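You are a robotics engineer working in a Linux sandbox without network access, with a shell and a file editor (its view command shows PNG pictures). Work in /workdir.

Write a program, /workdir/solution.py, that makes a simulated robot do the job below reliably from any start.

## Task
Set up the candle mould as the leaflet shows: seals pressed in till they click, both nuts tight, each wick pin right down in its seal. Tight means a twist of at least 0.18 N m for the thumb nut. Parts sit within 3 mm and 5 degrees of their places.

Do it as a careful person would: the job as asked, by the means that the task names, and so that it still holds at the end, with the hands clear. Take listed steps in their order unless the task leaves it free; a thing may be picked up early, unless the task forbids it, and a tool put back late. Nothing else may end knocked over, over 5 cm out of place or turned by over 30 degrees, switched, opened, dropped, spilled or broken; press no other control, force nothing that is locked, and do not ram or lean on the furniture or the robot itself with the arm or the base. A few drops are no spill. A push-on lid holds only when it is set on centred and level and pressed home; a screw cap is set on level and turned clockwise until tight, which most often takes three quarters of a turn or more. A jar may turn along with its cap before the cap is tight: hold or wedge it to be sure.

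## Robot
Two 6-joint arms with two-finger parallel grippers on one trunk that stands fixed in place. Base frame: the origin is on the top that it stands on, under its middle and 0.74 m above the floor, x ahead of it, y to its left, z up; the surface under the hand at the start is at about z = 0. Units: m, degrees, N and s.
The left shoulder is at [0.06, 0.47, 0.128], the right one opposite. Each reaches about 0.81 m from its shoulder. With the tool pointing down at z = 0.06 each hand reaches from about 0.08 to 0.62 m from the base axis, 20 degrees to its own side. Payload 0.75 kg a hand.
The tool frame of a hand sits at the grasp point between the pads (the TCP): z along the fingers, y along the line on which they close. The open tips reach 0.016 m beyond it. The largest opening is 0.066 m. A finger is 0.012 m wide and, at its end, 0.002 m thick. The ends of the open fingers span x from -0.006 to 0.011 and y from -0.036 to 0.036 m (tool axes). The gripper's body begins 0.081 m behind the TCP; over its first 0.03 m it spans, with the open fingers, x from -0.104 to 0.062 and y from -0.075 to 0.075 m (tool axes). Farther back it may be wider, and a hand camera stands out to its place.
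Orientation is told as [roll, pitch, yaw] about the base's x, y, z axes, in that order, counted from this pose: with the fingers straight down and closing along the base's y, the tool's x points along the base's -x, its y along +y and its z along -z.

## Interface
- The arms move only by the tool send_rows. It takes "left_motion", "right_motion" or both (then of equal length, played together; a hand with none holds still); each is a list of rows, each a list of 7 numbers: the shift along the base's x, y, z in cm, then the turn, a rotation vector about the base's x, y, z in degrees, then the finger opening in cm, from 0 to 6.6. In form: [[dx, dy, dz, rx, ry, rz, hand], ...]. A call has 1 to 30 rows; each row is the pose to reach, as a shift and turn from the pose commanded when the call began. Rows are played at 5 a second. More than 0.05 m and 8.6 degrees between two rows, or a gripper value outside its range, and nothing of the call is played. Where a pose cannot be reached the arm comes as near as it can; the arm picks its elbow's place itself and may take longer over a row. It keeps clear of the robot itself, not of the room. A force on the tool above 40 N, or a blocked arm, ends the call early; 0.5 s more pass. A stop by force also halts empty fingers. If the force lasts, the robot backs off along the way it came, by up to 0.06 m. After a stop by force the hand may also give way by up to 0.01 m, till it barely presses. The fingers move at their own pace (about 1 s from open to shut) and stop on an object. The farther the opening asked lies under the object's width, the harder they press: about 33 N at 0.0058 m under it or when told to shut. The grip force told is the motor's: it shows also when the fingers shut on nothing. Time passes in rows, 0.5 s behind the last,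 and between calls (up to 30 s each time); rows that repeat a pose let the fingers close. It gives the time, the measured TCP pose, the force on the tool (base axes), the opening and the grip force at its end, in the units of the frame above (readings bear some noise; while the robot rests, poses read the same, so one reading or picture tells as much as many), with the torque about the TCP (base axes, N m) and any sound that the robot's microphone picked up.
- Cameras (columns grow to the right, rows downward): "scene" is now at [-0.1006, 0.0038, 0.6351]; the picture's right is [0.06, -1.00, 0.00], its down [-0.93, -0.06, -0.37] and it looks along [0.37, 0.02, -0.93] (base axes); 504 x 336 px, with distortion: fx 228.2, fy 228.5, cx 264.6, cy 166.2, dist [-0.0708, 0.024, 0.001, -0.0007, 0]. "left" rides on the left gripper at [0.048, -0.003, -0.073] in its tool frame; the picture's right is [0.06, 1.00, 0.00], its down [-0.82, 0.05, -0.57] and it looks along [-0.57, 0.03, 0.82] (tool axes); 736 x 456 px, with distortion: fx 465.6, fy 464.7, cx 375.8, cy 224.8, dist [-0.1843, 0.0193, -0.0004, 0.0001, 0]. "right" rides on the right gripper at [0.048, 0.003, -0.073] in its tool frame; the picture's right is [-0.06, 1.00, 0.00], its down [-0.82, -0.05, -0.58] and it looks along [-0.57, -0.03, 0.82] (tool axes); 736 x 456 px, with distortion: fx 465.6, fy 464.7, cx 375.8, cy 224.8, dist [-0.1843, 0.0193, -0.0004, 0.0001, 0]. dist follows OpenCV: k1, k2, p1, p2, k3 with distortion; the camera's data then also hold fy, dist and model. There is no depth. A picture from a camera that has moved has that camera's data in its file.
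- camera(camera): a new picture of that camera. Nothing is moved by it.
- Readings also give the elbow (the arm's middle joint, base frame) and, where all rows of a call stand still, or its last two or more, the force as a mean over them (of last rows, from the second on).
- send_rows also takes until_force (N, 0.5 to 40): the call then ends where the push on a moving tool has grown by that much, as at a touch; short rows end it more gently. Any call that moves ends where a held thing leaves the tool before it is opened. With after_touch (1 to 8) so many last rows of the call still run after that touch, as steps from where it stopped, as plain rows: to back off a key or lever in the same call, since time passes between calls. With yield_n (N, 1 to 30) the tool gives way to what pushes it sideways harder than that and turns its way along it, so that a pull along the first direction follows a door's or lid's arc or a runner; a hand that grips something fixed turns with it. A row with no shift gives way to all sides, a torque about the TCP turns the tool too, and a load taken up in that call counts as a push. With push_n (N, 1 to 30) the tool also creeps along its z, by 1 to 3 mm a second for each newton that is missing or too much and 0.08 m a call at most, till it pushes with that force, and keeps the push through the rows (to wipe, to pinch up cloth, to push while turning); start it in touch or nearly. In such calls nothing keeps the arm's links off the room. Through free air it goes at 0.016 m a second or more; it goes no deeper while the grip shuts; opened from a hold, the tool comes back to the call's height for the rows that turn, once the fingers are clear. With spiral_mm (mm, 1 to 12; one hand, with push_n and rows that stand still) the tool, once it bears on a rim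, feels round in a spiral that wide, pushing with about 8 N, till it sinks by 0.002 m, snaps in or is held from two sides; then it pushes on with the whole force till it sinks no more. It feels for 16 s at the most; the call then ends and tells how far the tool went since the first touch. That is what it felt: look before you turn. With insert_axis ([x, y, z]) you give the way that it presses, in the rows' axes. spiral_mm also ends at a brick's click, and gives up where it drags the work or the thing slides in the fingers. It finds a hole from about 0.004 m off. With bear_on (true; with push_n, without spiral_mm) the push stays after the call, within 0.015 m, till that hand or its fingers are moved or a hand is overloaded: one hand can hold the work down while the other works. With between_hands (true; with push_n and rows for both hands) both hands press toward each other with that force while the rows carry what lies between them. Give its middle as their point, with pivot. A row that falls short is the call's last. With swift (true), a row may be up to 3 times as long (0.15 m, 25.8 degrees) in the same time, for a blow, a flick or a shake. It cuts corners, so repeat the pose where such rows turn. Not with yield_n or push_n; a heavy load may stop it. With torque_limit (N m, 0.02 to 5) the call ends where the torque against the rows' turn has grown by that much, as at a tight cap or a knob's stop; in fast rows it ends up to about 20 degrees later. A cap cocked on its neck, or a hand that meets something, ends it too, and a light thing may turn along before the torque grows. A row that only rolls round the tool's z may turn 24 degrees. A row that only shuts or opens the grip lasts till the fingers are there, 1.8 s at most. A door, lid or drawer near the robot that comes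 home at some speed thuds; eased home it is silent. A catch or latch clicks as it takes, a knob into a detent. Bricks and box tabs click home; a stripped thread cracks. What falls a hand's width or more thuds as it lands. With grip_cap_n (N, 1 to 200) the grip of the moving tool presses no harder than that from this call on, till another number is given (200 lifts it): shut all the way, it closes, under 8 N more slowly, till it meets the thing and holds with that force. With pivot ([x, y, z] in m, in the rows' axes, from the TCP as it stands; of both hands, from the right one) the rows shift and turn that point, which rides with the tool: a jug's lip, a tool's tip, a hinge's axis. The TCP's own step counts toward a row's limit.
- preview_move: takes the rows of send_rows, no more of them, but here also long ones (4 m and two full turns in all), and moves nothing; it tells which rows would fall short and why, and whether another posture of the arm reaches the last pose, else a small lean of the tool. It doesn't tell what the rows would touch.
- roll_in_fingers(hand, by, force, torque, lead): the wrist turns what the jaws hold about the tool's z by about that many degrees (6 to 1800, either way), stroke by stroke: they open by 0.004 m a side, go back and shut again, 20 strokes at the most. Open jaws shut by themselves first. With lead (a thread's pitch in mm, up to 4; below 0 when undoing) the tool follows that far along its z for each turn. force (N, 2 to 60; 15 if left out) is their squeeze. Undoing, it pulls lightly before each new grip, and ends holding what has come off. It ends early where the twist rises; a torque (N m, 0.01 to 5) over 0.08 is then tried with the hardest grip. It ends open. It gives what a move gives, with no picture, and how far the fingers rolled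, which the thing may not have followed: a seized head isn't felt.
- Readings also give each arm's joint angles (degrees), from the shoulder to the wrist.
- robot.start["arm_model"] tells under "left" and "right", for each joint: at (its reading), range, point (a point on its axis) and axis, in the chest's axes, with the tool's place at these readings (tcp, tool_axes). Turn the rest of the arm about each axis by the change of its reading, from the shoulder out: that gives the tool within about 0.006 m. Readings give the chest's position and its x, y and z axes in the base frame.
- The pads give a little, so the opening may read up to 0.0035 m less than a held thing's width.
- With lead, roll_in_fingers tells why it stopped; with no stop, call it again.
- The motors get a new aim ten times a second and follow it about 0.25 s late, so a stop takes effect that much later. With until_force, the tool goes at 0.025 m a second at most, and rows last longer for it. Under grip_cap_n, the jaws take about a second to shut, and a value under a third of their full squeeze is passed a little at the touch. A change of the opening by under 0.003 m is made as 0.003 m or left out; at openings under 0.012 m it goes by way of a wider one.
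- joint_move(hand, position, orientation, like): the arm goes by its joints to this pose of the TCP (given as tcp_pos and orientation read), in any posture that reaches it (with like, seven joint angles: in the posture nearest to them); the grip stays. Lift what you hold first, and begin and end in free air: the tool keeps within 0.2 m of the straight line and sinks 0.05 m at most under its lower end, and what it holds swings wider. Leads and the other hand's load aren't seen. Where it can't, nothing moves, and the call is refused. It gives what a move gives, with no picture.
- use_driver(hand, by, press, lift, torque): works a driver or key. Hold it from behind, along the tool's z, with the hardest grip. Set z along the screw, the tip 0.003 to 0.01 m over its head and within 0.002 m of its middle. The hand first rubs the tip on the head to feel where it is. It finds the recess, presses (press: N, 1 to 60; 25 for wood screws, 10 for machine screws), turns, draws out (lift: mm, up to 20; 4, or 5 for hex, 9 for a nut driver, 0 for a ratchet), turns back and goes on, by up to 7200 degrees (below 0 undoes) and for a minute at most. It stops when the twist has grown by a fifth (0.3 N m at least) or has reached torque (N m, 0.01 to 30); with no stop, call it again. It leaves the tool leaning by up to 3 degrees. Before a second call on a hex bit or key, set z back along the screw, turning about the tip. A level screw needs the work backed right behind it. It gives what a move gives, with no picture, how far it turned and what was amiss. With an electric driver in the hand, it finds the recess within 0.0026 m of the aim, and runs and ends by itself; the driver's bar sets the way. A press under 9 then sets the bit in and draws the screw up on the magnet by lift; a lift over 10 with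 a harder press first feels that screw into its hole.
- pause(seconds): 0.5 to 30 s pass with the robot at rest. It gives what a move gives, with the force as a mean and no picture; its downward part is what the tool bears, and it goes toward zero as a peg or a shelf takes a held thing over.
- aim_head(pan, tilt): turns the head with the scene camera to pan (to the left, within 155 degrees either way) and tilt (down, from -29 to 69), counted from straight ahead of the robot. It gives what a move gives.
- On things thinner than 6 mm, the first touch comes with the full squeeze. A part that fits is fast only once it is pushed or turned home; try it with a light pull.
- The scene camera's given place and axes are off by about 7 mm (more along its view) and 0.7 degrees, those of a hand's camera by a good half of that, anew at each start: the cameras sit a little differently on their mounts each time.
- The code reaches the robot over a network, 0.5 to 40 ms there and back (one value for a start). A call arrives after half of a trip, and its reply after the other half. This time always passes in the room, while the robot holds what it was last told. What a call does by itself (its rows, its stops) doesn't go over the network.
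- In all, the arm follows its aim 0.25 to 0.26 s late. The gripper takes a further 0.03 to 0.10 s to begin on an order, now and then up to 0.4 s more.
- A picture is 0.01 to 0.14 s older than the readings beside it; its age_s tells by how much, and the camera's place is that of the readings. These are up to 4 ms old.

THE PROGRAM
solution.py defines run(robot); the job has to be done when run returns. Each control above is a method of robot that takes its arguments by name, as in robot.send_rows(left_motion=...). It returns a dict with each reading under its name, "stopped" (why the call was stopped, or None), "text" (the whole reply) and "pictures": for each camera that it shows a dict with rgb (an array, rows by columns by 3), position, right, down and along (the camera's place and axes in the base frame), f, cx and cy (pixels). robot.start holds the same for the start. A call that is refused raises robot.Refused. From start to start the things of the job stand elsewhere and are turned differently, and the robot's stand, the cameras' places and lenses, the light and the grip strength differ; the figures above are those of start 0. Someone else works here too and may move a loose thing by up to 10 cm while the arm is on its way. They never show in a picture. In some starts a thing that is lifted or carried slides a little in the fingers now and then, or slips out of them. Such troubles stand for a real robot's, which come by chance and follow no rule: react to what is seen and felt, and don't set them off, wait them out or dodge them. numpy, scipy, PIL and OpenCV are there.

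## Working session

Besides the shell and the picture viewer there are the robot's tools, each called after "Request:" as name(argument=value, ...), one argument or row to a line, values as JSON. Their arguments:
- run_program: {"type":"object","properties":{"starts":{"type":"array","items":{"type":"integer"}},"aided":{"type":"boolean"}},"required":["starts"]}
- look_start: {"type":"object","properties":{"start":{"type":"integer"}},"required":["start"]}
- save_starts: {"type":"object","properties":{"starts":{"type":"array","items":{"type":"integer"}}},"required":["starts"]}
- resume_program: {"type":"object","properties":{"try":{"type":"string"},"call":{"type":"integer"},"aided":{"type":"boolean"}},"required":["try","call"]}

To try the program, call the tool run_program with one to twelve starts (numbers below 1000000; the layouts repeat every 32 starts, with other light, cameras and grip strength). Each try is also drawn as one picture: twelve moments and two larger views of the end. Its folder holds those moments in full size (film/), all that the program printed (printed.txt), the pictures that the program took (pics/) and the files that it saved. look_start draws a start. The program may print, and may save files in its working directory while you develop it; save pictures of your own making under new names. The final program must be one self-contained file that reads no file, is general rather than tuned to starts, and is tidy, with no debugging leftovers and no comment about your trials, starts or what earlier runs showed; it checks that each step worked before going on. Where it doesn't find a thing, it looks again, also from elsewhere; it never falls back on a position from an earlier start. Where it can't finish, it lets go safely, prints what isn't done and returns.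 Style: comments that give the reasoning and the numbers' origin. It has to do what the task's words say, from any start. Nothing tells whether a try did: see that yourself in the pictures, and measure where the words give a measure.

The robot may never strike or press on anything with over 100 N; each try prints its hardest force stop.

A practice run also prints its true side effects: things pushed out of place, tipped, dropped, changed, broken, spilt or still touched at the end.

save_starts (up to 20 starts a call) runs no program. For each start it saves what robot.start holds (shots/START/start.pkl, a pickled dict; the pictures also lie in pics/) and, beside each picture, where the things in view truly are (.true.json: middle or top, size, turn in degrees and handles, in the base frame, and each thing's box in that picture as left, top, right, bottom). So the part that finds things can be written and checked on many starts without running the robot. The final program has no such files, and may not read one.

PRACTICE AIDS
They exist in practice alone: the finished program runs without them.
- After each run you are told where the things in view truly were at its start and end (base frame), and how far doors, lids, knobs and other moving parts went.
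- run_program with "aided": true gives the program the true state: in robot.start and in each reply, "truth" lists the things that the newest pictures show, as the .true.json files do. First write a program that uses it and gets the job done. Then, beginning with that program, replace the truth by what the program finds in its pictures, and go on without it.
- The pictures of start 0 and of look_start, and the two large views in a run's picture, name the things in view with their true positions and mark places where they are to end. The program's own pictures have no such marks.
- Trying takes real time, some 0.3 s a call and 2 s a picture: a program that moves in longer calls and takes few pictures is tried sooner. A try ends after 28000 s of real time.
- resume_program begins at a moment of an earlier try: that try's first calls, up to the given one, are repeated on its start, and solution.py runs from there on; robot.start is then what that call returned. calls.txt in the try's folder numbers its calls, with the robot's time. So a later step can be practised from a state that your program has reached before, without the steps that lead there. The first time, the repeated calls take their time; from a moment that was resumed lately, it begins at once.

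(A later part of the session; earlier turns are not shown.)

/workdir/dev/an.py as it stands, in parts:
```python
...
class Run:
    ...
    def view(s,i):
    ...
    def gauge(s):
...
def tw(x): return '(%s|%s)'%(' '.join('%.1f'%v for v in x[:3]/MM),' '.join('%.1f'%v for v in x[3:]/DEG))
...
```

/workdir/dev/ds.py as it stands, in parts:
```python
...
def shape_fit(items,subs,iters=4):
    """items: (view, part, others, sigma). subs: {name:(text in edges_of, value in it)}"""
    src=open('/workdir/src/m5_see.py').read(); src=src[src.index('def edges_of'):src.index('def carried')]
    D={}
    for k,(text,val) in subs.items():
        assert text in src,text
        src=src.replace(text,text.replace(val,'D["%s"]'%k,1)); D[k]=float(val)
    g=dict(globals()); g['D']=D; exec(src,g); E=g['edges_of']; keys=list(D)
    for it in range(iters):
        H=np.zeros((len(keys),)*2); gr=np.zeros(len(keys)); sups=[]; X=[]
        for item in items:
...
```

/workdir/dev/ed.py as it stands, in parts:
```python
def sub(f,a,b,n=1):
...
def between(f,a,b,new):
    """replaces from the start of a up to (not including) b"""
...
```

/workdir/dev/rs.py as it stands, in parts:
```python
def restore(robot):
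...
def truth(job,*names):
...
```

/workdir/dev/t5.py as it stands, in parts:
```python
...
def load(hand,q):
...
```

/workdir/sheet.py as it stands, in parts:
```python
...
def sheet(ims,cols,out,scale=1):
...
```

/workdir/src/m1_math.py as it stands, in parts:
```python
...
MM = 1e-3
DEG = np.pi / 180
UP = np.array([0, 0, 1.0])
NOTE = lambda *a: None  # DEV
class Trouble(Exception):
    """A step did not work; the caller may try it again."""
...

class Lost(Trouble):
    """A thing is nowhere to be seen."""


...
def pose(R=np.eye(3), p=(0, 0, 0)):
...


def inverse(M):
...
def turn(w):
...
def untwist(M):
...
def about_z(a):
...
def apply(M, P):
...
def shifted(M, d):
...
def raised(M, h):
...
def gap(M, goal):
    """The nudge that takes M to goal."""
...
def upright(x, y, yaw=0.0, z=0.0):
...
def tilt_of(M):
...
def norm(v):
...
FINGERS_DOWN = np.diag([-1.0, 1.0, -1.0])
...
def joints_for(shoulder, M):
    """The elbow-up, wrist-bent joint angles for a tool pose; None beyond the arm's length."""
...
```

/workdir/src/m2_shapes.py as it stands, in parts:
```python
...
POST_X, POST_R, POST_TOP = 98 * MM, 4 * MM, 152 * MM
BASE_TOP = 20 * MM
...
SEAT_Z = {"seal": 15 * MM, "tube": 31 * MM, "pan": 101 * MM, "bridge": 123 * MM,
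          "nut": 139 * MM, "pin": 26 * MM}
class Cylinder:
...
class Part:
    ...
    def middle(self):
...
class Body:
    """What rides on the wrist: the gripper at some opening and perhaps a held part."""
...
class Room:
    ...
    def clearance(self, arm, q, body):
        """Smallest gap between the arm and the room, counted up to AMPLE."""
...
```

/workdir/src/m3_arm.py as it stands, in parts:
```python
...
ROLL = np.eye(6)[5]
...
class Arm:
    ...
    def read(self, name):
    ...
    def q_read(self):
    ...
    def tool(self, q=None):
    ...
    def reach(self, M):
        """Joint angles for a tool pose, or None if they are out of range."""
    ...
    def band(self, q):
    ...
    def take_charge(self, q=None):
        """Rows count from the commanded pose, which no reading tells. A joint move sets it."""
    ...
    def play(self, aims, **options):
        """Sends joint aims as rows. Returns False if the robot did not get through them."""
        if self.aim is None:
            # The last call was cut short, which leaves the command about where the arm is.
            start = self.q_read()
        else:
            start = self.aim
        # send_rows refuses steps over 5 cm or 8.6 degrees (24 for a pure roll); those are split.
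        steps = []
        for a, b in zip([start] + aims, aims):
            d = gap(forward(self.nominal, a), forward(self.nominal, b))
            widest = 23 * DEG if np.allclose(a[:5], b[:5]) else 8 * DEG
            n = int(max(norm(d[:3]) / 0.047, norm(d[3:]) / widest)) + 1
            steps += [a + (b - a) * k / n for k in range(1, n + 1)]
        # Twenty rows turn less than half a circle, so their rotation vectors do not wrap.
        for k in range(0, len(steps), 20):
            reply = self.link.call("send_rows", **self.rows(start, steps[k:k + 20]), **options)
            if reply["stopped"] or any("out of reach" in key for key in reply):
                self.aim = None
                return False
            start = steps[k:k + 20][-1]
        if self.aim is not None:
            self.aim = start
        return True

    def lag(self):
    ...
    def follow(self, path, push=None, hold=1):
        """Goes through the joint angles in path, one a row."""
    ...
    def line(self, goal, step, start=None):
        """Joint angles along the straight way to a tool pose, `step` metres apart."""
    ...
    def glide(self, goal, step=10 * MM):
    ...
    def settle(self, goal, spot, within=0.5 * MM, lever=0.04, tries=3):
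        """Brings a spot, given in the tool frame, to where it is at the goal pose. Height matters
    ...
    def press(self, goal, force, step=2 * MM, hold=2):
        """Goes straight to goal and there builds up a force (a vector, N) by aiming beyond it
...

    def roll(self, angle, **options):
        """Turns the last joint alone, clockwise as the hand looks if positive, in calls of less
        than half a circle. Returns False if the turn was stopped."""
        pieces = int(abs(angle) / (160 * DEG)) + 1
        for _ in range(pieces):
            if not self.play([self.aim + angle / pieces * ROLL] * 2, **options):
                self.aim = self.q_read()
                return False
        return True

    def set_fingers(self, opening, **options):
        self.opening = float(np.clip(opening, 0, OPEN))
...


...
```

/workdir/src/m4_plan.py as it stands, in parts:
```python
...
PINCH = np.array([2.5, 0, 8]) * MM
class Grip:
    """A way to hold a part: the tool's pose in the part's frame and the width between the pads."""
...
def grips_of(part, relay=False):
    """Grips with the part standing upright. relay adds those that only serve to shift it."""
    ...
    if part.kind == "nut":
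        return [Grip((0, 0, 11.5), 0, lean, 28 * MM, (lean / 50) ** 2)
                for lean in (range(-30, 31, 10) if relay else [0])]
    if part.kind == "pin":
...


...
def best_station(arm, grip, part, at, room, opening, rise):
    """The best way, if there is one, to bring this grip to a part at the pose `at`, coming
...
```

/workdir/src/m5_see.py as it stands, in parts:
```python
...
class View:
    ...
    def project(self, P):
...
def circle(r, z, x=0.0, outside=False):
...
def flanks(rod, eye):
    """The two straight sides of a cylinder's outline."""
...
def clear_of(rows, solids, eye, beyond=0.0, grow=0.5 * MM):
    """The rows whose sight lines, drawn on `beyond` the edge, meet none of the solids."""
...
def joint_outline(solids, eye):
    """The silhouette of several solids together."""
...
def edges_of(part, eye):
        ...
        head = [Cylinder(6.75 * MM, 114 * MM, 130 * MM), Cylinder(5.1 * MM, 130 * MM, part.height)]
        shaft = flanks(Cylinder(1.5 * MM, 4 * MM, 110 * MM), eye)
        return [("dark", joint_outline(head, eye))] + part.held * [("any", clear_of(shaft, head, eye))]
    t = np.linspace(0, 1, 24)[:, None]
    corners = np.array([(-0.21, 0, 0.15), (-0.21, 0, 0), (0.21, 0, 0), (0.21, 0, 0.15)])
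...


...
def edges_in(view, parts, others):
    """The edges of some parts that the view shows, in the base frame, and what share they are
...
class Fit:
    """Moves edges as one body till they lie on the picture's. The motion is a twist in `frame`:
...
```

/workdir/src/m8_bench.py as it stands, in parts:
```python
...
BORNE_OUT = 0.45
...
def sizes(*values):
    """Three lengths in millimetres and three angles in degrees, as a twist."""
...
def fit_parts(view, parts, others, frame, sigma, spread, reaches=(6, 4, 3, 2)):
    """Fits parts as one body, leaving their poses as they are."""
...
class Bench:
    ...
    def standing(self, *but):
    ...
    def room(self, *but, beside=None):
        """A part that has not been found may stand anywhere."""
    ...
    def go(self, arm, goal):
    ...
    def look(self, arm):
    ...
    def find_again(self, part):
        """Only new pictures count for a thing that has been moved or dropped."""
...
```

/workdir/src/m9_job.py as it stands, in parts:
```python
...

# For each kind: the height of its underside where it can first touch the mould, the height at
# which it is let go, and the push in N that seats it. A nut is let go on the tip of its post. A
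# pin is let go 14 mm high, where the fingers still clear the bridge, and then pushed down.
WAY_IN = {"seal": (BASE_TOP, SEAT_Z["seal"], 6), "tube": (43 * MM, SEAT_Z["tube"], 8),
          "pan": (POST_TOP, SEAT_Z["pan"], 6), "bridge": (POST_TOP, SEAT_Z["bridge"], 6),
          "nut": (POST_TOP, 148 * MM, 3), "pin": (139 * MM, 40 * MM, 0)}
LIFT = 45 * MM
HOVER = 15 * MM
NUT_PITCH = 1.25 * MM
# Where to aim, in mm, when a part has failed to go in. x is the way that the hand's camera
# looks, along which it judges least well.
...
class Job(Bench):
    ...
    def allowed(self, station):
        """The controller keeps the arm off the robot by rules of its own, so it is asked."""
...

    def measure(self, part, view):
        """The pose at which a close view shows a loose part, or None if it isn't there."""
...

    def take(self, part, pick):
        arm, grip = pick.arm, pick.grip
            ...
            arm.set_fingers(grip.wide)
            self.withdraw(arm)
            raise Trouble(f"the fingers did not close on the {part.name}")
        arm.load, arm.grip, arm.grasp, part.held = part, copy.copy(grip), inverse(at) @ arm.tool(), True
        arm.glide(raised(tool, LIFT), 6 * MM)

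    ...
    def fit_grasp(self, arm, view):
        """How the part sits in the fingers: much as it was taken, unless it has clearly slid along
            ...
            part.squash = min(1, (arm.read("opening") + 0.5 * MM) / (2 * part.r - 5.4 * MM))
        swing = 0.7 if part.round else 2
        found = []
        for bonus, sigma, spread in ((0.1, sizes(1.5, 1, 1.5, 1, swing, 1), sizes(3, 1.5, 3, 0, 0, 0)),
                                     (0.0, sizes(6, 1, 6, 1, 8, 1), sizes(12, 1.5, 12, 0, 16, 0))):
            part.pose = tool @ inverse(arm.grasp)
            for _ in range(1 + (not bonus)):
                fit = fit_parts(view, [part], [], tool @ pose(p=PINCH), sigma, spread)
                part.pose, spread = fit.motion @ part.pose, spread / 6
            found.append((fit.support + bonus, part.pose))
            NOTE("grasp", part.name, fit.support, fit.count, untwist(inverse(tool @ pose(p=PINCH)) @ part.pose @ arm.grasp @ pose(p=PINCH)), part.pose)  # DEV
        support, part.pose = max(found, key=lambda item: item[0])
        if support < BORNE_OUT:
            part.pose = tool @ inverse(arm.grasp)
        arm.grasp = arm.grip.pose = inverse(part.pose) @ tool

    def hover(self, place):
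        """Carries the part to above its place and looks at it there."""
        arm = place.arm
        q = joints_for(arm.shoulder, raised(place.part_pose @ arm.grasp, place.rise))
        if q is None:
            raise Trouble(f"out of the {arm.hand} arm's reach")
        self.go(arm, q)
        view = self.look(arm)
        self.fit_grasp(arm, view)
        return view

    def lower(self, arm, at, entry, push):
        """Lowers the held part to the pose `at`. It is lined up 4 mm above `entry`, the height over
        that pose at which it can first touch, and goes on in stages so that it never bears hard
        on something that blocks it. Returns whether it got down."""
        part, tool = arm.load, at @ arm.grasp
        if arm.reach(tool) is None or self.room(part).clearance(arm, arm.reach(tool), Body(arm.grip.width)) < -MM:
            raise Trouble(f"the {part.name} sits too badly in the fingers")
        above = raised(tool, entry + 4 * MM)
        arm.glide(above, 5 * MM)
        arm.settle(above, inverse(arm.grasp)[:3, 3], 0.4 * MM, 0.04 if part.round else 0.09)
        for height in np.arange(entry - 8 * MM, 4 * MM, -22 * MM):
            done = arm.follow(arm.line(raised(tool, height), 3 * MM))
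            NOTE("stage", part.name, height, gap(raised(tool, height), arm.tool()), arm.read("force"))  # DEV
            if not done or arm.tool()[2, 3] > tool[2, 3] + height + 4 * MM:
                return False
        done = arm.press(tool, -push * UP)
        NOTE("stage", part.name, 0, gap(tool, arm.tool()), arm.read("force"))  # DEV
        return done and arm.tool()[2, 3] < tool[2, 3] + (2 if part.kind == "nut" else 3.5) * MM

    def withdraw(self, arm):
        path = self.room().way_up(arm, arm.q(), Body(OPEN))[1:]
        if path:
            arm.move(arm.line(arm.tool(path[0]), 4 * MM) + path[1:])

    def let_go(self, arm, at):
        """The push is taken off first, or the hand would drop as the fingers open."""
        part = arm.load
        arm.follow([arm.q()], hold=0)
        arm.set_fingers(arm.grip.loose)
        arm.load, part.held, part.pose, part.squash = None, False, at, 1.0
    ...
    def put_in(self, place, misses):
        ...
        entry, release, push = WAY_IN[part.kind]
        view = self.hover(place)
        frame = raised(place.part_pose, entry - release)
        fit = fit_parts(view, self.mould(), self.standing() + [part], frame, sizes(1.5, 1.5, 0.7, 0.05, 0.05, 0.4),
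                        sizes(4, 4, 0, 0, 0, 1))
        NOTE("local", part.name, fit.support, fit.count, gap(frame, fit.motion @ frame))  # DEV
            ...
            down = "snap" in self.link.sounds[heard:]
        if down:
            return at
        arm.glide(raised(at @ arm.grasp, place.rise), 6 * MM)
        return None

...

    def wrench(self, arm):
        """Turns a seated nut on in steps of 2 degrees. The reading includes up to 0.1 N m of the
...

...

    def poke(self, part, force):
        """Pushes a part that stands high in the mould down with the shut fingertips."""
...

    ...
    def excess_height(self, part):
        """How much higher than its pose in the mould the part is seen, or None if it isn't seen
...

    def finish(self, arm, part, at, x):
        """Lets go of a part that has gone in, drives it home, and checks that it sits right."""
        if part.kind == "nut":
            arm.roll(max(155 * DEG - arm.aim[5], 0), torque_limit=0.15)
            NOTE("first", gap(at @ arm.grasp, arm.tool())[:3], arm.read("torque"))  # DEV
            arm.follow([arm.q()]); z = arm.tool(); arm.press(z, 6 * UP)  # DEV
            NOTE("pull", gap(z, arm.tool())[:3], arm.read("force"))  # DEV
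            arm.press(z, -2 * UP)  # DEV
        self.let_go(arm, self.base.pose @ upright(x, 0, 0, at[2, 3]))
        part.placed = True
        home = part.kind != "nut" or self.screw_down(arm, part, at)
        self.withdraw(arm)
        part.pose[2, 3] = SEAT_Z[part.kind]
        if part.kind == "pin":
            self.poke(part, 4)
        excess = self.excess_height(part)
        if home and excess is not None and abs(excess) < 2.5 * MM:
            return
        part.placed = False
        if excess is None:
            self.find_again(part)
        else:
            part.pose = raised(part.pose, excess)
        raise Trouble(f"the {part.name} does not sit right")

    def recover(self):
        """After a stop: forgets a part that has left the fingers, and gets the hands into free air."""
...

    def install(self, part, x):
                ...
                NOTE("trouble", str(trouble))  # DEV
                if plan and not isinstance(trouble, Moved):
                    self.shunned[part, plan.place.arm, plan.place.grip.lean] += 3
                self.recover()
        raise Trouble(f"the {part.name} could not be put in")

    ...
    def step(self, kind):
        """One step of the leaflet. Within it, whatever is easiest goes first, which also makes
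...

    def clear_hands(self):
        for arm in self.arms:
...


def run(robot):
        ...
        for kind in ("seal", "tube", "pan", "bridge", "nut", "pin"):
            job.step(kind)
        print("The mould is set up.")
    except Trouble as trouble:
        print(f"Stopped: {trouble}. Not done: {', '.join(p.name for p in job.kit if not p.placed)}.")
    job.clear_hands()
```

```bash
cd /workdir && cp -r src src_old5 && cat dev/ed.py && cat > dev/e30.py <<'E'
from ed import *
sub('m3_arm.py','''            if self.aim is None:
                self.take_charge()
            change =''','''            if self.aim is None:
                self.take_charge()
            # At rest in free air the aim lies within the dead band; a record of it that doesn't is off.
            self.aim = self.q_read() + np.clip(self.lag(), *self.band(q))
            change =''')
between('m3_arm.py','    def roll(self','    def set_fingers','''    def roll(self, angle, step=23 * DEG, **options):
        """Turns the last joint alone, `step` a row, clockwise as the hand looks if positive.
        Returns False if the turn was stopped, which leaves the other joints' aims as they were."""
        start, pieces = self.aim, int(abs(angle) / (161 * DEG)) + 1
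        rows = int(abs(angle) / pieces / step) + 1
        for piece in range(pieces):
            aims = [start + angle * (piece + (k + 1) / rows) / pieces * ROLL for k in range(rows)]
            if not self.play(aims + aims[-1:], **options):
                self.aim = np.r_[start[:5], self.q_read()[5]]
                return False
        return True

''')
sub('m4_plan.py','''        return [Grip((0, 0, 11.5), 0, lean, 28 * MM, (lean / 50) ** 2)
''','''        # To be turned, it has to be on the last joint's axis.
        return [Grip((0 if lean else -PINCH[0] / MM, 0, 11.5), 0, lean, 28 * MM, (lean / 50) ** 2)
''')
sub('m5_see.py','''        shaft = flanks(Cylinder(1.5 * MM, 4 * MM, 110 * MM), eye)
        return [("dark", joint_outline(head, eye))] + part.held * [("any", clear_of(shaft, head, eye))]''','''        # The shaft's blunt end is what tells how the pin has swung between the pads.
        tip = circle(1.2 * MM, 0)
        shaft = np.vstack([flanks(Cylinder(1.5 * MM, 4 * MM, 110 * MM), eye), tip[tip[:, :2] @ eye[:2] > 0.4 * MM * norm(eye[:2])]])
        return [("dark", joint_outline(head, eye))] + part.held * [("any", clear_of(shaft, head, eye))]''')
E
cd dev && python3 e30.py && cat lib.py | head -20 && cat > p2.py <<'E'
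from ds import *
r=Run('027_start12'); ims=[]; G=r.gauge()
first=[n for n in r.notes if n[0]==596 and n[1]=='grasp'][0]
g=[n for n in r.notes if n[1]=='grip'][-1]; grasp0=inverse(g[5])@g[6]
for i in (596,605,618,627,641,650,663,672,685,694):
    v=r.view(i); part=Part('pin'); part.held=True; tool=v.tool; out=[]
    for sig,spread in ((sizes(1.5,1,1.5,1,3,1),sizes(3,1.5,3,0,4,0)),(sizes(6,1,6,1,8,1),sizes(12,1.5,12,0,16,0))):
        part.pose=tool@inverse(grasp0)
        for _ in range(2):
            fit=fit_parts(v,[part],[],tool@pose(p=PINCH),sig,spread); part.pose,spread=fit.motion@part.pose,spread/6
        t=[t for t in r.truth(i) if t['name']=='wick pin' and t['centre'][2]>.1][0]
        print(i,'sup %.2f n %d'%(fit.support,fit.count),tw(untwist(inverse(tool@pose(p=PINCH))@part.pose@grasp0@pose(p=PINCH))),((apply(inverse(G),part.middle())-t['centre'])/MM).round(1),'tilt %.1f'%(tilt_of(part.pose)/DEG),t['tilt'],end=' || ')
        out.append(part.pose)
    print()
    im=(255*(v.rgb[:,:,::-1]/255.)**.75).astype(np.uint8)
    c=v.project(out[0][:3,3]); x,y=int(c[0]),int(c[1])
    z=cv2.resize(im[y-25:y+25,x-20:x+20],None,fx=7,fy=7,interpolation=cv2.INTER_CUBIC)
    for k,m in enumerate(out):
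        p=(v.project(m[:3,3])-(x-20,y-25)+.5)*7; cv2.circle(z,(int(p[0]),int(p[1])),3,(0,0,255) if k==0 else (255,0,0),-1)
    ims.append(z)
sheet(ims,5,'/workdir/v/a.png',1)
E
python3 p2.py
```

```text
def sub(f,a,b,n=1):
    f='/workdir/src/'+f if '/' not in f else f
    s=open(f).read(); assert s.count(a)>=1,(f,a); open(f,'w').write(s.replace(a,b) if n==0 else s.replace(a,b,n))
def between(f,a,b,new):
    """replaces from the start of a up to (not including) b"""
    f='/workdir/src/'+f if '/' not in f else f
    s=open(f).read(); i=s.index(a); j=len(s) if b is None else s.index(b,i+1); open(f,'w').write(s[:i]+new+s[j:])
import glob,sys,json,pickle
sys.path.insert(0,'/workdir')
for f in sorted(glob.glob('/workdir/src/m*.py')): exec(compile(open(f).read(),f,'exec'))
np.set_printoptions(linewidth=200,suppress=True,precision=2)
from sheet import sheet
596 sup 0.86 n 46 (0.3 -0.6 -0.6|0.0 -1.1 0.0) [ 0.1 -0.6  1.4] tilt 0.4 2 || 596 sup 0.87 n 46 (0.6 -0.7 -1.1|0.0 -0.4 0.0) [-0.  -0.9  1.8] tilt 0.6 2 || 
605 sup 0.87 n 46 (-0.2 -0.6 0.4|0.0 -2.3 0.0) [ 0.7  0.4 -0.2] tilt 1.2 1 || 605 sup 0.81 n 45 (0.7 -0.6 -1.5|-0.0 0.1 -0.1) [ 0.1 -0.8  1.6] tilt 1.7 1 || 
618 sup 0.88 n 46 (-0.6 -0.6 0.5|-0.0 -2.4 -0.1) [1.  0.5 0.4] tilt 1.2 1 || 618 sup 0.82 n 44 (0.9 -0.7 -2.4|-0.1 1.1 -0.2) [ 0.1 -1.1  3.1] tilt 2.6 1 || 
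627 sup 0.88 n 46 (-0.6 -0.6 0.4|-0.1 -2.3 -0.2) [1.1 0.4 0.5] tilt 1.2 1 || 627 sup 0.83 n 45 (0.8 -0.7 -2.4|-0.2 1.1 -0.3) [ 0.2 -1.2  3. ] tilt 2.5 1 || 
641 sup 0.83 n 46 (-0.7 -0.6 0.1|-0.0 -3.4 -0.1) [ 0.8 -0.3  0.3] tilt 1.9 2 || 641 sup 0.83 n 46 (-0.9 -0.6 0.4|-0.0 -3.5 -0.0) [ 0.8 -0.4 -0. ] tilt 2.0 2 || 
650 sup 0.91 n 46 (-0.8 -0.6 0.2|0.1 -2.8 0.2) [ 0.5 -0.4  0.2] tilt 1.0 1 || 650 sup 0.91 n 46 (-0.8 -0.6 0.2|0.1 -2.8 0.2) [ 0.5 -0.4  0.2] tilt 1.0 1 || 
663 sup 0.90 n 46 (-1.1 -0.6 0.2|0.0 -2.9 0.0) [0.2 0.4 0.2] tilt 1.1 2 || 663 sup 0.90 n 46 (-1.2 -0.6 0.2|0.0 -2.9 0.0) [0.2 0.4 0.2] tilt 1.1 2 || 
672 sup 0.83 n 45 (-1.0 -0.6 -0.1|-0.0 -2.8 -0.0) [ 1.  -0.3  0.3] tilt 1.1 2 || 672 sup 0.83 n 46 (-1.2 -0.6 0.3|-0.0 -2.9 -0.0) [ 0.9 -0.4 -0. ] tilt 1.2 2 || 
685 sup 0.87 n 45 (-1.4 -0.6 -0.1|-0.0 -3.7 -0.0) [ 1.1 -0.4  0.1] tilt 1.8 2 || 685 sup 0.85 n 46 (-1.5 -0.6 0.1|-0.0 -3.6 -0.1) [ 1.  -0.6 -0. ] tilt 1.8 2 || 
694 sup 0.86 n 45 (-1.3 -0.6 -0.1|-0.0 -2.9 -0.1) [ 0.1 -0.1  0.9] tilt 1.0 1 || 694 sup 0.86 n 45 (-1.5 -0.6 0.3|-0.0 -3.0 -0.1) [ 0.1 -0.2  0.6] tilt 1.0 1 || 
```

View /workdir/v/a.png

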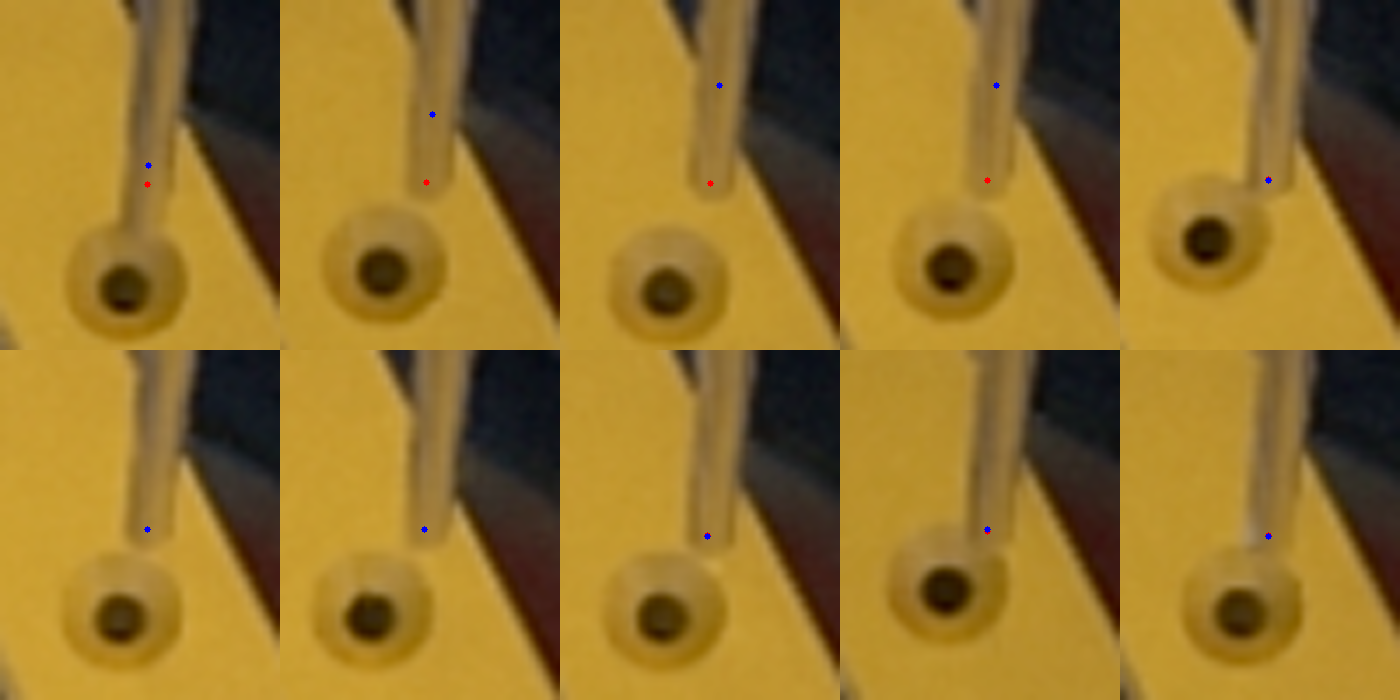

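```bash
cd /workdir && cat > dev/e31.py <<'E'
from ed import *
between('m5_see.py','''        # The shaft's blunt end''','''    t = np.linspace(0, 1, 24)''','''        # The shaft is a mirror. Its blunt end shows plainly only against the dark inside of the pan.
        tip = circle(1.3 * MM, 0, outside=True)
        tip = np.repeat(tip[tip[:, :2] @ eye[:2] > 0.2 * MM * norm(eye[:2])], 3, axis=0)
        shaft = flanks(Cylinder(1.5 * MM, 4 * MM, 110 * MM), eye)
        return [("dark", joint_outline(head, eye))] + part.held * [("any", clear_of(shaft, head, eye)), ("dark", tip)]
''')
J='m9_job.py'
between(J,'# For each kind: the height','LIFT =','''# For each kind: the height of its underside where it can first touch the mould, the height at
# which it is let go, and the push in N that seats it. A nut comes to rest where the thread
# begins. A pin is let go 14 mm high, where the fingers still clear the bridge, and then pushed down.
WAY_IN = {"seal": (BASE_TOP, SEAT_Z["seal"], 6), "tube": (43 * MM, SEAT_Z["tube"], 8),
          "pan": (POST_TOP, SEAT_Z["pan"], 6), "bridge": (POST_TOP, SEAT_Z["bridge"], 6),
          "nut": (POST_TOP, 146.5 * MM, 2), "pin": (139 * MM, 40 * MM, 0)}
''')
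sub(J,'NUT_PITCH = 1.25 * MM\n','''# Six turns of 1.25 mm bring a nut down on the bridge. One nut alone would lever the stack up and
# prise the seals out, so both are run down to half a millimetre above it before either is tightened.
NUT_PITCH = 1.25 * MM
NUT_SNUG = SEAT_Z["nut"] + 0.5 * MM
''')
between(J,'    def measure(self','    def take(self','''    def measure(self, part, view, leeway=2):
        """The pose at which a close view shows a part, or None if it isn't there. Its height is
        taken as known within `leeway` millimetres."""
        found = []
        for flip in (0,) if part.round else (0, np.pi):
            seen = copy.copy(part)
            seen.pose = part.pose @ pose(about_z(flip))
            turning = 0 if part.round else 3
            for spread in (sizes(9, 9, 1.5 * leeway, 0, 0, turning), np.zeros(6)):
                frame = pose(p=apply(seen.pose, part.height * UP))
                fit = fit_parts(view, [seen], self.standing(part), frame, sizes(5, 5, leeway, 0, 0, turning), spread)
                seen.pose = fit.motion @ seen.pose
            found.append((fit.support, seen.pose))
            NOTE("measure", part.name, flip, fit.support, fit.count, seen.pose, part.pose)  # DEV
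        support, at = max(found, key=lambda item: item[0])
        return at if support > BORNE_OUT else None

'''.replace('leeway','play'))
sub(J,'''            self.withdraw(arm)
            raise Trouble(f"the fingers did not close on the {part.name}")''','''            self.withdraw(arm)
            last = part.middle()
            self.find_again(part)
            raise (Moved if norm(part.middle() - last) > 5 * MM else Trouble)(f"the fingers did not close on the {part.name}")''')
sub(J,'''        swing = 0.7 if part.round else 2
''','''        swing = 0.7 if part.kind in ("seal", "tube") else 2
''')
sub(J,'''            part.pose = tool @ inverse(arm.grasp)
        arm.grasp = arm.grip.pose =''','''            part.pose = tool @ inverse(arm.grasp)
        if part.kind == "pin":
            # The camera looks along the shaft, so only the tip tells how far the pin has swung.
            frame = pose(tool[:3, :3], apply(part.pose, 123 * MM * UP))
            fit = Fit(view, edges_in(view, [part], [])[0][2:], frame, sizes(0, 0, 0, 0, 5, 0) + 1e-6, sizes(0, 0, 0, 0, 7, 0))
            NOTE("tip", fit.support, fit.count, fit.x[4] / DEG)  # DEV
            if fit.support > BORNE_OUT:
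                part.pose = fit.motion @ part.pose
                part.pose = fit_parts(view, [part], [], frame, sizes(1, 1, 1, 1, 1, 1), np.zeros(6), (2, 2)).motion @ part.pose
            NOTE("grasp", part.name, fit.support, fit.count, untwist(inverse(tool @ pose(p=PINCH)) @ part.pose @ arm.grasp @ pose(p=PINCH)), part.pose)  # DEV
        arm.grasp = arm.grip.pose =''')
between(J,'    def hover(self','    def withdraw(self','''    def hover(self, place):
        """Carries the part to above its place and looks at it there. A pin is held beside the
        bridge, on the side away from the camera, so that its tip shows against the pan."""
        arm, across = place.arm, self.base.pose[:3, 1]
        tool = raised(place.part_pose @ arm.grasp, place.rise)
        if arm.load.kind == "pin":
            tool = shifted(tool, 14 * MM * across * np.sign(across @ (place.part_pose - tool @ arm.mount)[:3, 3]))
        q = joints_for(arm.shoulder, tool)
        if q is None:
            raise Trouble(f"out of the {arm.hand} arm's reach")
        self.go(arm, q)
        view = self.look(arm)
        self.fit_grasp(arm, view)
        return view

    def has_swung(self, arm):
        before = arm.grasp
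        self.fit_grasp(arm, self.look(arm))
        return abs(untwist(inverse(before) @ arm.grasp)[4]) > 1.5 * DEG

    def lower(self, arm, at, entry, push):
        """Lowers the held part to the pose `at`. It is lined up 4 mm above `entry`, the height over
        that pose at which it can first touch, and goes on in stages so that it never bears hard
        on something that blocks it. Returns whether it got down."""
        part, tool = arm.load, at @ arm.grasp
        if arm.reach(tool) is None or self.room(part).clearance(arm, arm.reach(tool), Body(arm.grip.width)) < -MM:
            raise Trouble(f"the {part.name} sits too badly in the fingers")
        above = raised(tool, entry + 4 * MM)
        arm.glide(above, 5 * MM)
        arm.settle(above, inverse(arm.grasp)[:3, 3], 0.4 * MM, 0.04 if part.round else 0.09)
        for stage, height in enumerate(np.arange(entry - (8 if part.round else 6) * MM, 4 * MM, -22 * MM)):
            done = arm.follow(arm.line(raised(tool, height), 3 * MM))
            NOTE("stage", part.name, height, gap(raised(tool, height), arm.tool()), arm.read("force"))  # DEV
            if not done or arm.tool()[2, 3] > tool[2, 3] + height + 4 * MM:
                return False
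            # Caught on one post, a long part doesn't stop the arm: it swings in the fingers, and jams lower down.
            if stage == 0 and not part.round and self.has_swung(arm):
                return False
        done = arm.press(tool, -push * UP)
        NOTE("stage", part.name, 0, gap(tool, arm.tool()), arm.read("force"))  # DEV
        return done and arm.tool()[2, 3] < tool[2, 3] + 3.5 * MM

''')
sub(J,'''        view = self.hover(place)
        frame =''','''        view = self.hover(place)
        if part.kind == "nut" and (np.hypot(*apply(inverse(arm.grasp), 8 * MM * UP)[:2]) > 1.5 * MM or tilt_of(arm.grasp) < 176 * DEG):
            raise Askew("the nut is not on the axis of the hand's roll")
        frame =''')
sub(J,'''        if down:
            return at
        arm.glide(''','''        if down and (part.kind != "nut" or self.start_thread(arm)):
            return at
        arm.glide(''')
between(J,'    def wrench(self','    def poke(self','''    def start_thread(self, arm):
        """Turns a nut that rests on its post by a third of a turn and tries it with a light pull."""
        angle = min(120 * DEG, 165 * DEG - arm.aim[5])
        begun = arm.aim[5]
        free = arm.roll(angle, torque_limit=0.2)
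        tool = arm.tool()
        arm.press(tool, 6 * UP)
        NOTE("pull", gap(tool, arm.tool())[:3], arm.read("force"))  # DEV
        holds = free and arm.tool()[2, 3] < tool[2, 3] + 2 * MM
        if arm.aim is None:
            arm.take_charge()
        if holds:
            arm.load.turned = angle
        else:
            arm.roll(begun - arm.aim[5])
        return holds

    def nut_height(self, nut):
        return WAY_IN["nut"][1] - NUT_PITCH * nut.turned / (2 * np.pi)

    def grip_nut(self, arm, nut, axis):
        """Takes a new hold of a nut on its post, with the last joint turned back. The fingertips
        stay 3.5 mm above the nut's underside, and so above the bridge."""
        nut.pose[2, 3] = self.nut_height(nut)
        q = joints_for(arm.shoulder, pose(FINGERS_DOWN, (*axis, max(nut.pose[2, 3], SEAT_Z["nut"]) + 19.5 * MM)))
        arm.set_fingers(38 * MM)
        if arm.aim is None:
            arm.take_charge()
        arm.roll(-160 * DEG - arm.aim[5])
        arm.settle(arm.tool(np.r_[q[:5], arm.q()[5]]), (0, 0, 10 * MM), 0.6 * MM)
        arm.set_fingers(0)
        if abs(arm.read("opening") - 26.5 * MM) > 3 * MM:
            arm.set_fingers(38 * MM)
            raise Trouble("the fingers did not close on the nut")

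    def turn_nut(self, arm, nut, angle, **options):
        begun = arm.q()[5]
        free = arm.roll(angle, **options)
        nut.turned += arm.q()[5] - begun
        NOTE("stroke", free, self.nut_height(nut), nut.turned, arm.read("torque"), arm.read("opening"))  # DEV
        return free

    def nut_axis(self, arm, nut):
        """Where the nut's post stands as this arm reckons."""
        nut.pose[2, 3] = self.nut_height(nut)
        seen = self.measure(nut, self.look(arm), 0.4)
        if seen is None:
            raise Trouble("the nut is not to be seen on its post")
        return seen[:2, 3]

    def run_down(self, arm, nut):
        """With the open fingers round the nut: strokes of 320 degrees till it is nearly down."""
        axis = self.nut_axis(arm, nut)
        for _ in range(12):
            rest = (self.nut_height(nut) - NUT_SNUG) / NUT_PITCH * 2 * np.pi
            if rest < 60 * DEG:
                break
            self.grip_nut(arm, nut, axis)
            self.turn_nut(arm, nut, min(rest, 320 * DEG), torque_limit=0.2)
        arm.set_fingers(38 * MM)
        nut.pose[2, 3] = self.nut_height(nut)

    def wrench(self, arm, nut):
        """Turns a nut on in steps of 2 degrees while it is hard to turn. The reading includes up to
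        0.1 N m of the joint's friction, so 0.32 leaves more than the 0.18 asked; from about 0.5
        the pads slip. Returns whether it is tight."""
        easy = 0
        while easy < 5 and arm.aim[5] < 165 * DEG:
            self.turn_nut(arm, nut, 2 * DEG)
            if arm.read("torque")[2] > 0.32:
                return True
            easy = easy + 1 if arm.read("torque")[2] < 0.13 else 0
        return False

    def tighten(self, nut):
        options = [best_station(arm, grips_of(nut)[0], nut, nut.pose, self.room(nut), 38 * MM, LIFT) for arm in self.arms]
        station = next((s for s in sorted(filter(None, options), key=lambda s: s.cost) if self.allowed(s)), None)
        if station is None:
            raise Trouble("no hand gets at the nut")
        arm = station.arm
        arm.opening = 44 * MM
        self.go(arm, arm.reach(raised(station.tool, 25 * MM)))
        axis = self.nut_axis(arm, nut)
        arm.glide(pose(station.tool[:3, :3], (*axis, station.tool[2, 3] + 2 * MM)), 5 * MM)
        tight = False
        for _ in range(4):
            self.grip_nut(arm, nut, axis)
            while not tight and arm.aim[5] < 150 * DEG:
                tight = not self.turn_nut(arm, nut, 160 * DEG - arm.aim[5], step=5 * DEG, torque_limit=0.1) and self.wrench(arm, nut)
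            if tight:
                break
        # The twist is taken off the wrist before the fingers open.
        arm.roll(arm.q_read()[5] - arm.aim[5])
        arm.set_fingers(38 * MM)
        nut.pose[2, 3] = SEAT_Z["nut"]
        self.withdraw(arm)
        if not tight:
            raise Trouble("the nut does not get tight")

''')
between(J,'    def finish(self','    def recover(self','''    def finish(self, arm, part, at, x):
        """Lets go of a part that has gone in, drives it home, and checks that it sits right."""
        self.let_go(arm, self.base.pose @ upright(x, 0, 0, SEAT_Z[part.kind]))
        part.placed = True
        if part.kind == "nut":
            self.run_down(arm, part)
            return self.withdraw(arm)
        if part.kind == "pin":
            part.pose = raised(part.pose, 8 * MM)
        self.withdraw(arm)
        part.pose[2, 3] = SEAT_Z[part.kind]
        if part.kind == "pin":
            self.poke(part, 4)
        excess = self.excess_height(part)
        if excess is not None and abs(excess) < 2.5 * MM:
            return
        part.placed = False
        if excess is None:
            self.find_again(part)
        else:
            part.pose = raised(part.pose, excess)
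        raise Trouble(f"the {part.name} does not sit right")

''')
sub(J,'''                self.recover()
        raise''','''                aside = isinstance(trouble, Askew)
                self.recover()
        raise''')
sub(J,'if plan and not isinstance(trouble, Moved):','if plan and not isinstance(trouble, (Moved, Askew)):')
sub('m1_math.py','class Lost(Trouble):','''class Askew(Trouble):
    """A part sits so badly in the fingers that it has to be set down and taken anew."""


class Lost(Trouble):''')
sub(J,'''            job.step(kind)
''','''            job.step(kind)
            if kind == "nut":
                job.tighten_nuts()
''')
sub(J,'''    def clear_hands(self''','''    def tighten_nuts(self):
        for nut in [p for p in self.kit if p.kind == "nut"]:
            self.tighten(nut)

    def clear_hands(self''')
E
cd dev && python3 e31.py && python3 mk.py 027_start12 273 && cat > x12.py <<'E'

def main(robot):
    job=restore(robot)
    for a in job.arms: a.take_charge()
    job.step('nut')
    nuts=[p for p in job.kit if p.kind=='nut']
    for n in nuts+nuts: job.tighten(n)
    job.step('pin')
    job.clear_hands()
E
cd .. && python3 build.py dev rs.py x12.py
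```

```text
base [300. -33.   0.] False; leaflet [497.  33.   0.] False; small seal [301.  24.  15.] True; medium seal [300. -25.  15.] True; large seal [300. -83.  15.] True; small tube [301.  24.  31.] True; medium tube [300. -25.  31.] True; large tube [300. -83.  31.] True; pan [300. -33. 101.] True; bridge [300. -33. 123.] True; nut [ 325. -227.    0.] False; nut [ 531. -268.    0.] False; pin [433. 237.   5.] False; pin [433. 192.   5.] False; pin [433. 282.   5.] False; block [433. 235.   0.] False; 2253 lines
```

Request:
resume_program(
  try="027_start12",
  call=273,
  aided=true,
)

```text
start 12: the program ran to its end; ended at 986 s after 287 calls; force stops 0; side effects: mould bridge is still touched; picture: runs/029_start12/film.png
truly, at the start (base frame, m): small mould tube middle [0.152, 0.257, 0.038], turned 94.0 degrees; medium mould tube middle [0.219, 0.308, 0.038], turned -25.0 degrees; large mould tube middle [0.539, 0.387, 0.038], turned 29.0 degrees; pouring pan middle [0.424, -0.014, 0.011], turned -81.0 degrees; wick bridge middle [0.386, -0.294, 0.008], turned -97.0 degrees; wick pin middle [0.436, 0.285, 0.072], turned -90.0 degrees; wick pin middle [0.436, 0.24, 0.072], turned -90.0 degrees; wick pin middle [0.436, 0.195, 0.072], turned -90.0 degrees; small seal middle [0.175, 0.171, 0.014], turned 71.0 degrees; medium seal middle [0.443, 0.378, 0.014], turned 157.0 degrees; large seal middle [0.356, 0.164, 0.014], turned -80.0 degrees; thumb nut middle [0.331, -0.224, 0.008], turned -95.0 degrees; thumb nut middle [0.537, -0.264, 0.008], turned -35.0 degrees; mould base middle [0.305, -0.03, 0.076], turned -90.0 degrees; mould leaflet middle [0.597, 0.044, 0.133], turned -86.0 degrees
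truly, at the end (base frame, m): small mould tube middle [0.303, 0.029, 0.069], turned 72.0 degrees; medium mould tube middle [0.3, -0.02, 0.068], turned -119.0 degrees; large mould tube middle [0.295, -0.077, 0.068], turned -59.0 degrees; pouring pan middle [0.299, -0.027, 0.112], turned -94.0 degrees; wick bridge middle [0.3, -0.027, 0.131], turned -94.0 degrees; wick pin middle [0.436, 0.24, 0.072], turned -90.0 degrees; wick pin middle [0.436, 0.195, 0.072], turned -90.0 degrees; small seal middle [0.303, 0.029, 0.029], turned -7.0 degrees; medium seal middle [0.3, -0.02, 0.028], turned 69.0 degrees; large seal middle [0.296, -0.077, 0.028], turned -144.0 degrees; thumb nut middle [0.292, -0.125, 0.146], turned 158.0 degrees; thumb nut middle [0.306, 0.071, 0.147], turned -38.0 degrees; mould base middle [0.299, -0.027, 0.076], turned -94.0 degrees; grooved post middle [0.255, -0.561, 0.055], turned 90.0 degrees; amber pane middle [0.385, -0.56, 0.044], turned 0.0 degrees; grooved post middle [0.255, -0.607, 0.055], turned 90.0 degrees
  [190] heard pop
  [235] heard pop
  [287] stopped in row 6 (left hand): the arm was blocked (hand on something outside); the commanded pose is now the measured one
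Traceback (most recent call last):
  File "solution.py", line 2223, in run
    try: main(rec)
         ~~~~^^^^^
  File "solution.py", line 2250, in main
    for n in nuts+nuts: job.tighten(n)
                        ~~~~~~~~~~~^^^
  File "solution.py", line 2029, in tighten
    self.grip_nut(arm, nut, axis)
    ~~~~~~~~~~~~~^^^^^^^^^^^^^^^^
  File "solution.py", line 1972, in grip_nut
    arm.settle(arm.tool(np.r_[q[:5], arm.q()[5]]), (0, 0, 10 * MM), 0.6 * MM)
    ~~~~~~~~~~^^^^^^^^^^^^^^^^^^^^^^^^^^^^^^^^^^^^^^^^^^^^^^^^^^^^^^^^^^^^^^^
  File "solution.py", line 677, in settle
    raise Trouble(f"the {self.hand} arm was stopped")
<run_path>.Trouble: the left arm was stopped
real 1238 cpu 18 calls 288
```

```bash
cd /workdir/dev && sed -i "s/elif k=='stroke': .*/elif k=='stroke': print(t,a[0],'z %.2f turn %.0f T%.2f o%.1f'%(a[1]\/MM,a[2]\/DEG,a[3][2],a[4]\/MM))/" an.py && python3 an.py 029_start12 0 300 | cut -c1-150 | awk '!/stroke True/ || n++%3==0' | head -150
```

```text
0 524s calibration  [[-0.6, 0.1, 0.3, 0.7, 0.3, 1.6], [0.6, 0.0, -0.2, -3.6, 2.6, 1.3]]
== 8 526s plan nut cost 1.4 True right 0 [ 0.3  -0.13  0.15]
10 534s measure nut flip 0 sup 0.78 n 75 moved (-1.3 0.4 0.3|0.0 0.0 -0.0) err [-1.3  0.4  0.3] tilt 0.0/0
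12 538s settle 0 (0.0 -0.4 0.6|0.0 -0.2 -0.3)
13 539s grip nut short 1.6 F 33
17 548s grasp sup 0.76 n 51 (0.4 -0.1 -0.1|0.2 0.9 0.0) err [-1.1 -0.7  0.4] tilt 1.1/0
17 548s grasp sup 0.76 n 51 (0.4 -0.1 -0.2|0.2 1.1 0.0) err [-1.1 -0.8  0.4] tilt 1.3/0
17 548s local sup 0.57 n 116 (-0.5 -0.0 0.5|0.0 0.0 0.2)
21 554s settle 3 (-0.3 0.2 0.5|-0.1 0.2 -0.3)
22 556s stage 0 (-0.2 -0.7 0.1|-0.1 0.1 -0.1) [0.1, -0.3, 12.6] 
24 560s pull [ 0.12 -0.1   0.43] [1.1, 1.4, -13.6]
27 562s measure nut flip 0 sup 0.73 n 75 moved (-0.4 1.2 7.5|0.0 -0.0 -0.0) err [-0.4  1.2  0.5] tilt 0.0/0
33 572s settle 3 (-0.6 -0.1 -0.0|0.3 -0.2 0.6)
36 578s stroke True z 144.97 turn 440 T0.06 o26.4
40 585s settle 1 (-0.0 -0.2 0.4|-0.1 -0.1 -0.3)
47 598s settle 1 (-0.3 -0.2 0.5|-0.3 0.2 -0.2)
56 614s settle 3 (0.7 0.1 -0.1|-0.4 0.3 -0.1)
59 619s stroke True z 141.64 turn 1399 T0.03 o26.4
63 626s settle 1 (0.1 0.3 0.7|-0.4 0.5 -0.1)
70 639s settle 1 (0.2 -0.4 1.6|0.2 -0.1 -0.1)
== 83 647s plan nut cost 9.6 False right 20 [0.44 0.04 0.  ]
86 657s measure nut flip 0 sup 0.89 n 75 moved (-2.1 -0.5 0.3|0.0 0.0 0.0) err [-2.1 -0.6  0.3] tilt 0.0/0
90 664s settle 2 (-0.4 0.3 0.7|-0.1 -0.1 -0.1)
91 666s grip nut short 1.2 F 33
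94 671s grasp sup 0.86 n 53 (0.2 -0.5 -0.2|-0.1 0.4 0.0) err [-1.  -1.3  0.4] tilt 0.7/0
94 671s grasp sup 0.86 n 53 (0.3 -0.5 -0.3|-0.2 0.5 0.1) err [-1.1 -1.4  0.5] tilt 0.8/0
98 679s settle 3 (1.3 0.3 5.1|0.2 -0.4 -0.2)
99 681s stage 0 (-1.1 0.1 0.2|0.0 0.0 0.1) [4.8, 8.3, 12.1] 
== 105 689s plan nut cost 2.0 True left 0 [0.3  0.07 0.15]
107 693s measure nut flip 0 sup 0.81 n 75 moved (0.3 1.5 0.8|0.0 0.0 -0.0) err [-0.5 -0.2  0.8] tilt 0.0/0
112 702s settle 3 (-0.2 -0.3 -0.4|-0.4 -0.1 -0.0)
113 703s grip nut short 1.2 F 33
116 709s grasp sup 0.72 n 54 (1.0 0.7 -0.1|-0.2 1.0 -0.0) err [-0.4  1.   1.1] tilt 1.6/1
116 709s grasp sup 0.72 n 52 (1.1 0.7 -0.2|-0.2 1.3 -0.0) err [-0.4  1.   1.2] tilt 2.0/1
116 709s local sup 0.66 n 114 (-0.0 -0.1 -0.1|-0.0 -0.0 0.0)
120 716s settle 3 (-0.8 0.6 -2.3|0.1 0.2 0.1)
121 718s stage 0 (-0.5 0.7 1.0|0.1 0.1 -0.2) [2.3, -3.9, 15.4] 
123 722s pull [ 0.  -0.   0.2] [1.6, -0.4, -15.1]
126 723s measure nut flip 0 sup 0.66 n 75 moved (1.0 -0.1 8.1|-0.0 -0.0 -0.0) err [ 1.  -0.1  1. ] tilt 0.0/0
130 730s settle 1 (-0.2 -0.2 0.0|-0.1 0.1 -0.1)
133 736s stroke True z 144.97 turn 440 T0.06 o26.8
139 747s settle 3 (0.8 1.1 -0.9|-0.3 -0.2 -0.1)
147 762s settle 2 (-0.2 0.0 -1.6|0.2 -0.0 0.1)
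154 774s settle 1 (-0.0 0.1 -1.0|0.3 0.0 -0.2)
157 780s stroke True z 141.64 turn 1399 T0.05 o26.8
163 790s settle 3 (-0.3 -0.9 0.6|0.4 0.2 0.0)
171 804s settle 2 (-0.1 0.0 -0.3|-0.2 -0.1 0.2)
181 824s measure nut flip 0 sup 0.60 n 75 moved (-0.5 -0.4 0.8|-0.0 0.0 -0.0) err [-0.5 -0.4 -0.2] tilt 0.0/0
185 830s settle 1 (0.2 -0.5 0.7|0.4 -0.1 -0.4)
190 851s stroke True z 138.39 turn 2334 T0.28 o26.4
194 858s settle 1 (0.1 -0.3 1.8|-0.0 -0.0 -0.7)
196 860s stroke False z 138.38 turn 2338 T-0.24 o26.8
199 863s stroke True z 138.37 turn 2341 T0.22 o26.8
202 865s stroke True z 138.35 turn 2346 T0.26 o26.8
205 868s stroke True z 138.33 turn 2353 T0.21 o26.8
208 871s stroke True z 138.31 turn 2359 T0.13 o26.4
211 874s stroke True z 138.29 turn 2365 T0.17 o26.4
214 877s stroke True z 138.27 turn 2370 T0.30 o26.4
217 879s stroke True z 138.25 turn 2376 T0.30 o26.4
227 896s measure nut flip 0 sup 0.58 n 75 moved (0.1 -0.6 1.0|-0.0 -0.0 0.0) err [ 0.1 -0.6 -0.1] tilt 0.0/0
233 906s settle 3 (1.4 -0.6 1.3|-0.1 -0.2 0.5)
235 908s stroke False z 139.50 turn 2017 T-0.03 o26.8
236 909s stroke True z 139.49 turn 2018 T0.05 o26.8
239 912s stroke True z 139.47 turn 2024 T0.04 o26.8
242 925s stroke False z 138.98 turn 2165 T-0.17 o26.4
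244 927s stroke True z 138.98 turn 2166 T0.19 o26.4
247 930s stroke True z 138.96 turn 2172 T0.26 o26.4
250 932s stroke True z 138.94 turn 2178 T0.31 o26.4
253 935s stroke True z 138.92 turn 2184 T0.32 o26.4
256 938s stroke True z 138.90 turn 2190 T0.29 o26.4
265 951s measure nut flip 0 sup 0.60 n 75 moved (-1.1 -0.9 -0.4|-0.0 -0.0 -0.0) err [-0.1 -0.9  0.5] tilt 0.0/0
270 959s settle 2 (-0.2 -0.3 -0.4|0.2 -0.0 0.1)
272 961s stroke False z 138.21 turn 2389 T-0.25 o26.4
273 962s stroke True z 138.21 turn 2388 T0.10 o26.4
283 980s measure nut flip 0 sup 0.64 n 75 moved (-0.2 -0.4 0.3|0.0 -0.0 0.0) err [-0.2 -0.4  0.2] tilt 0.0/0
```

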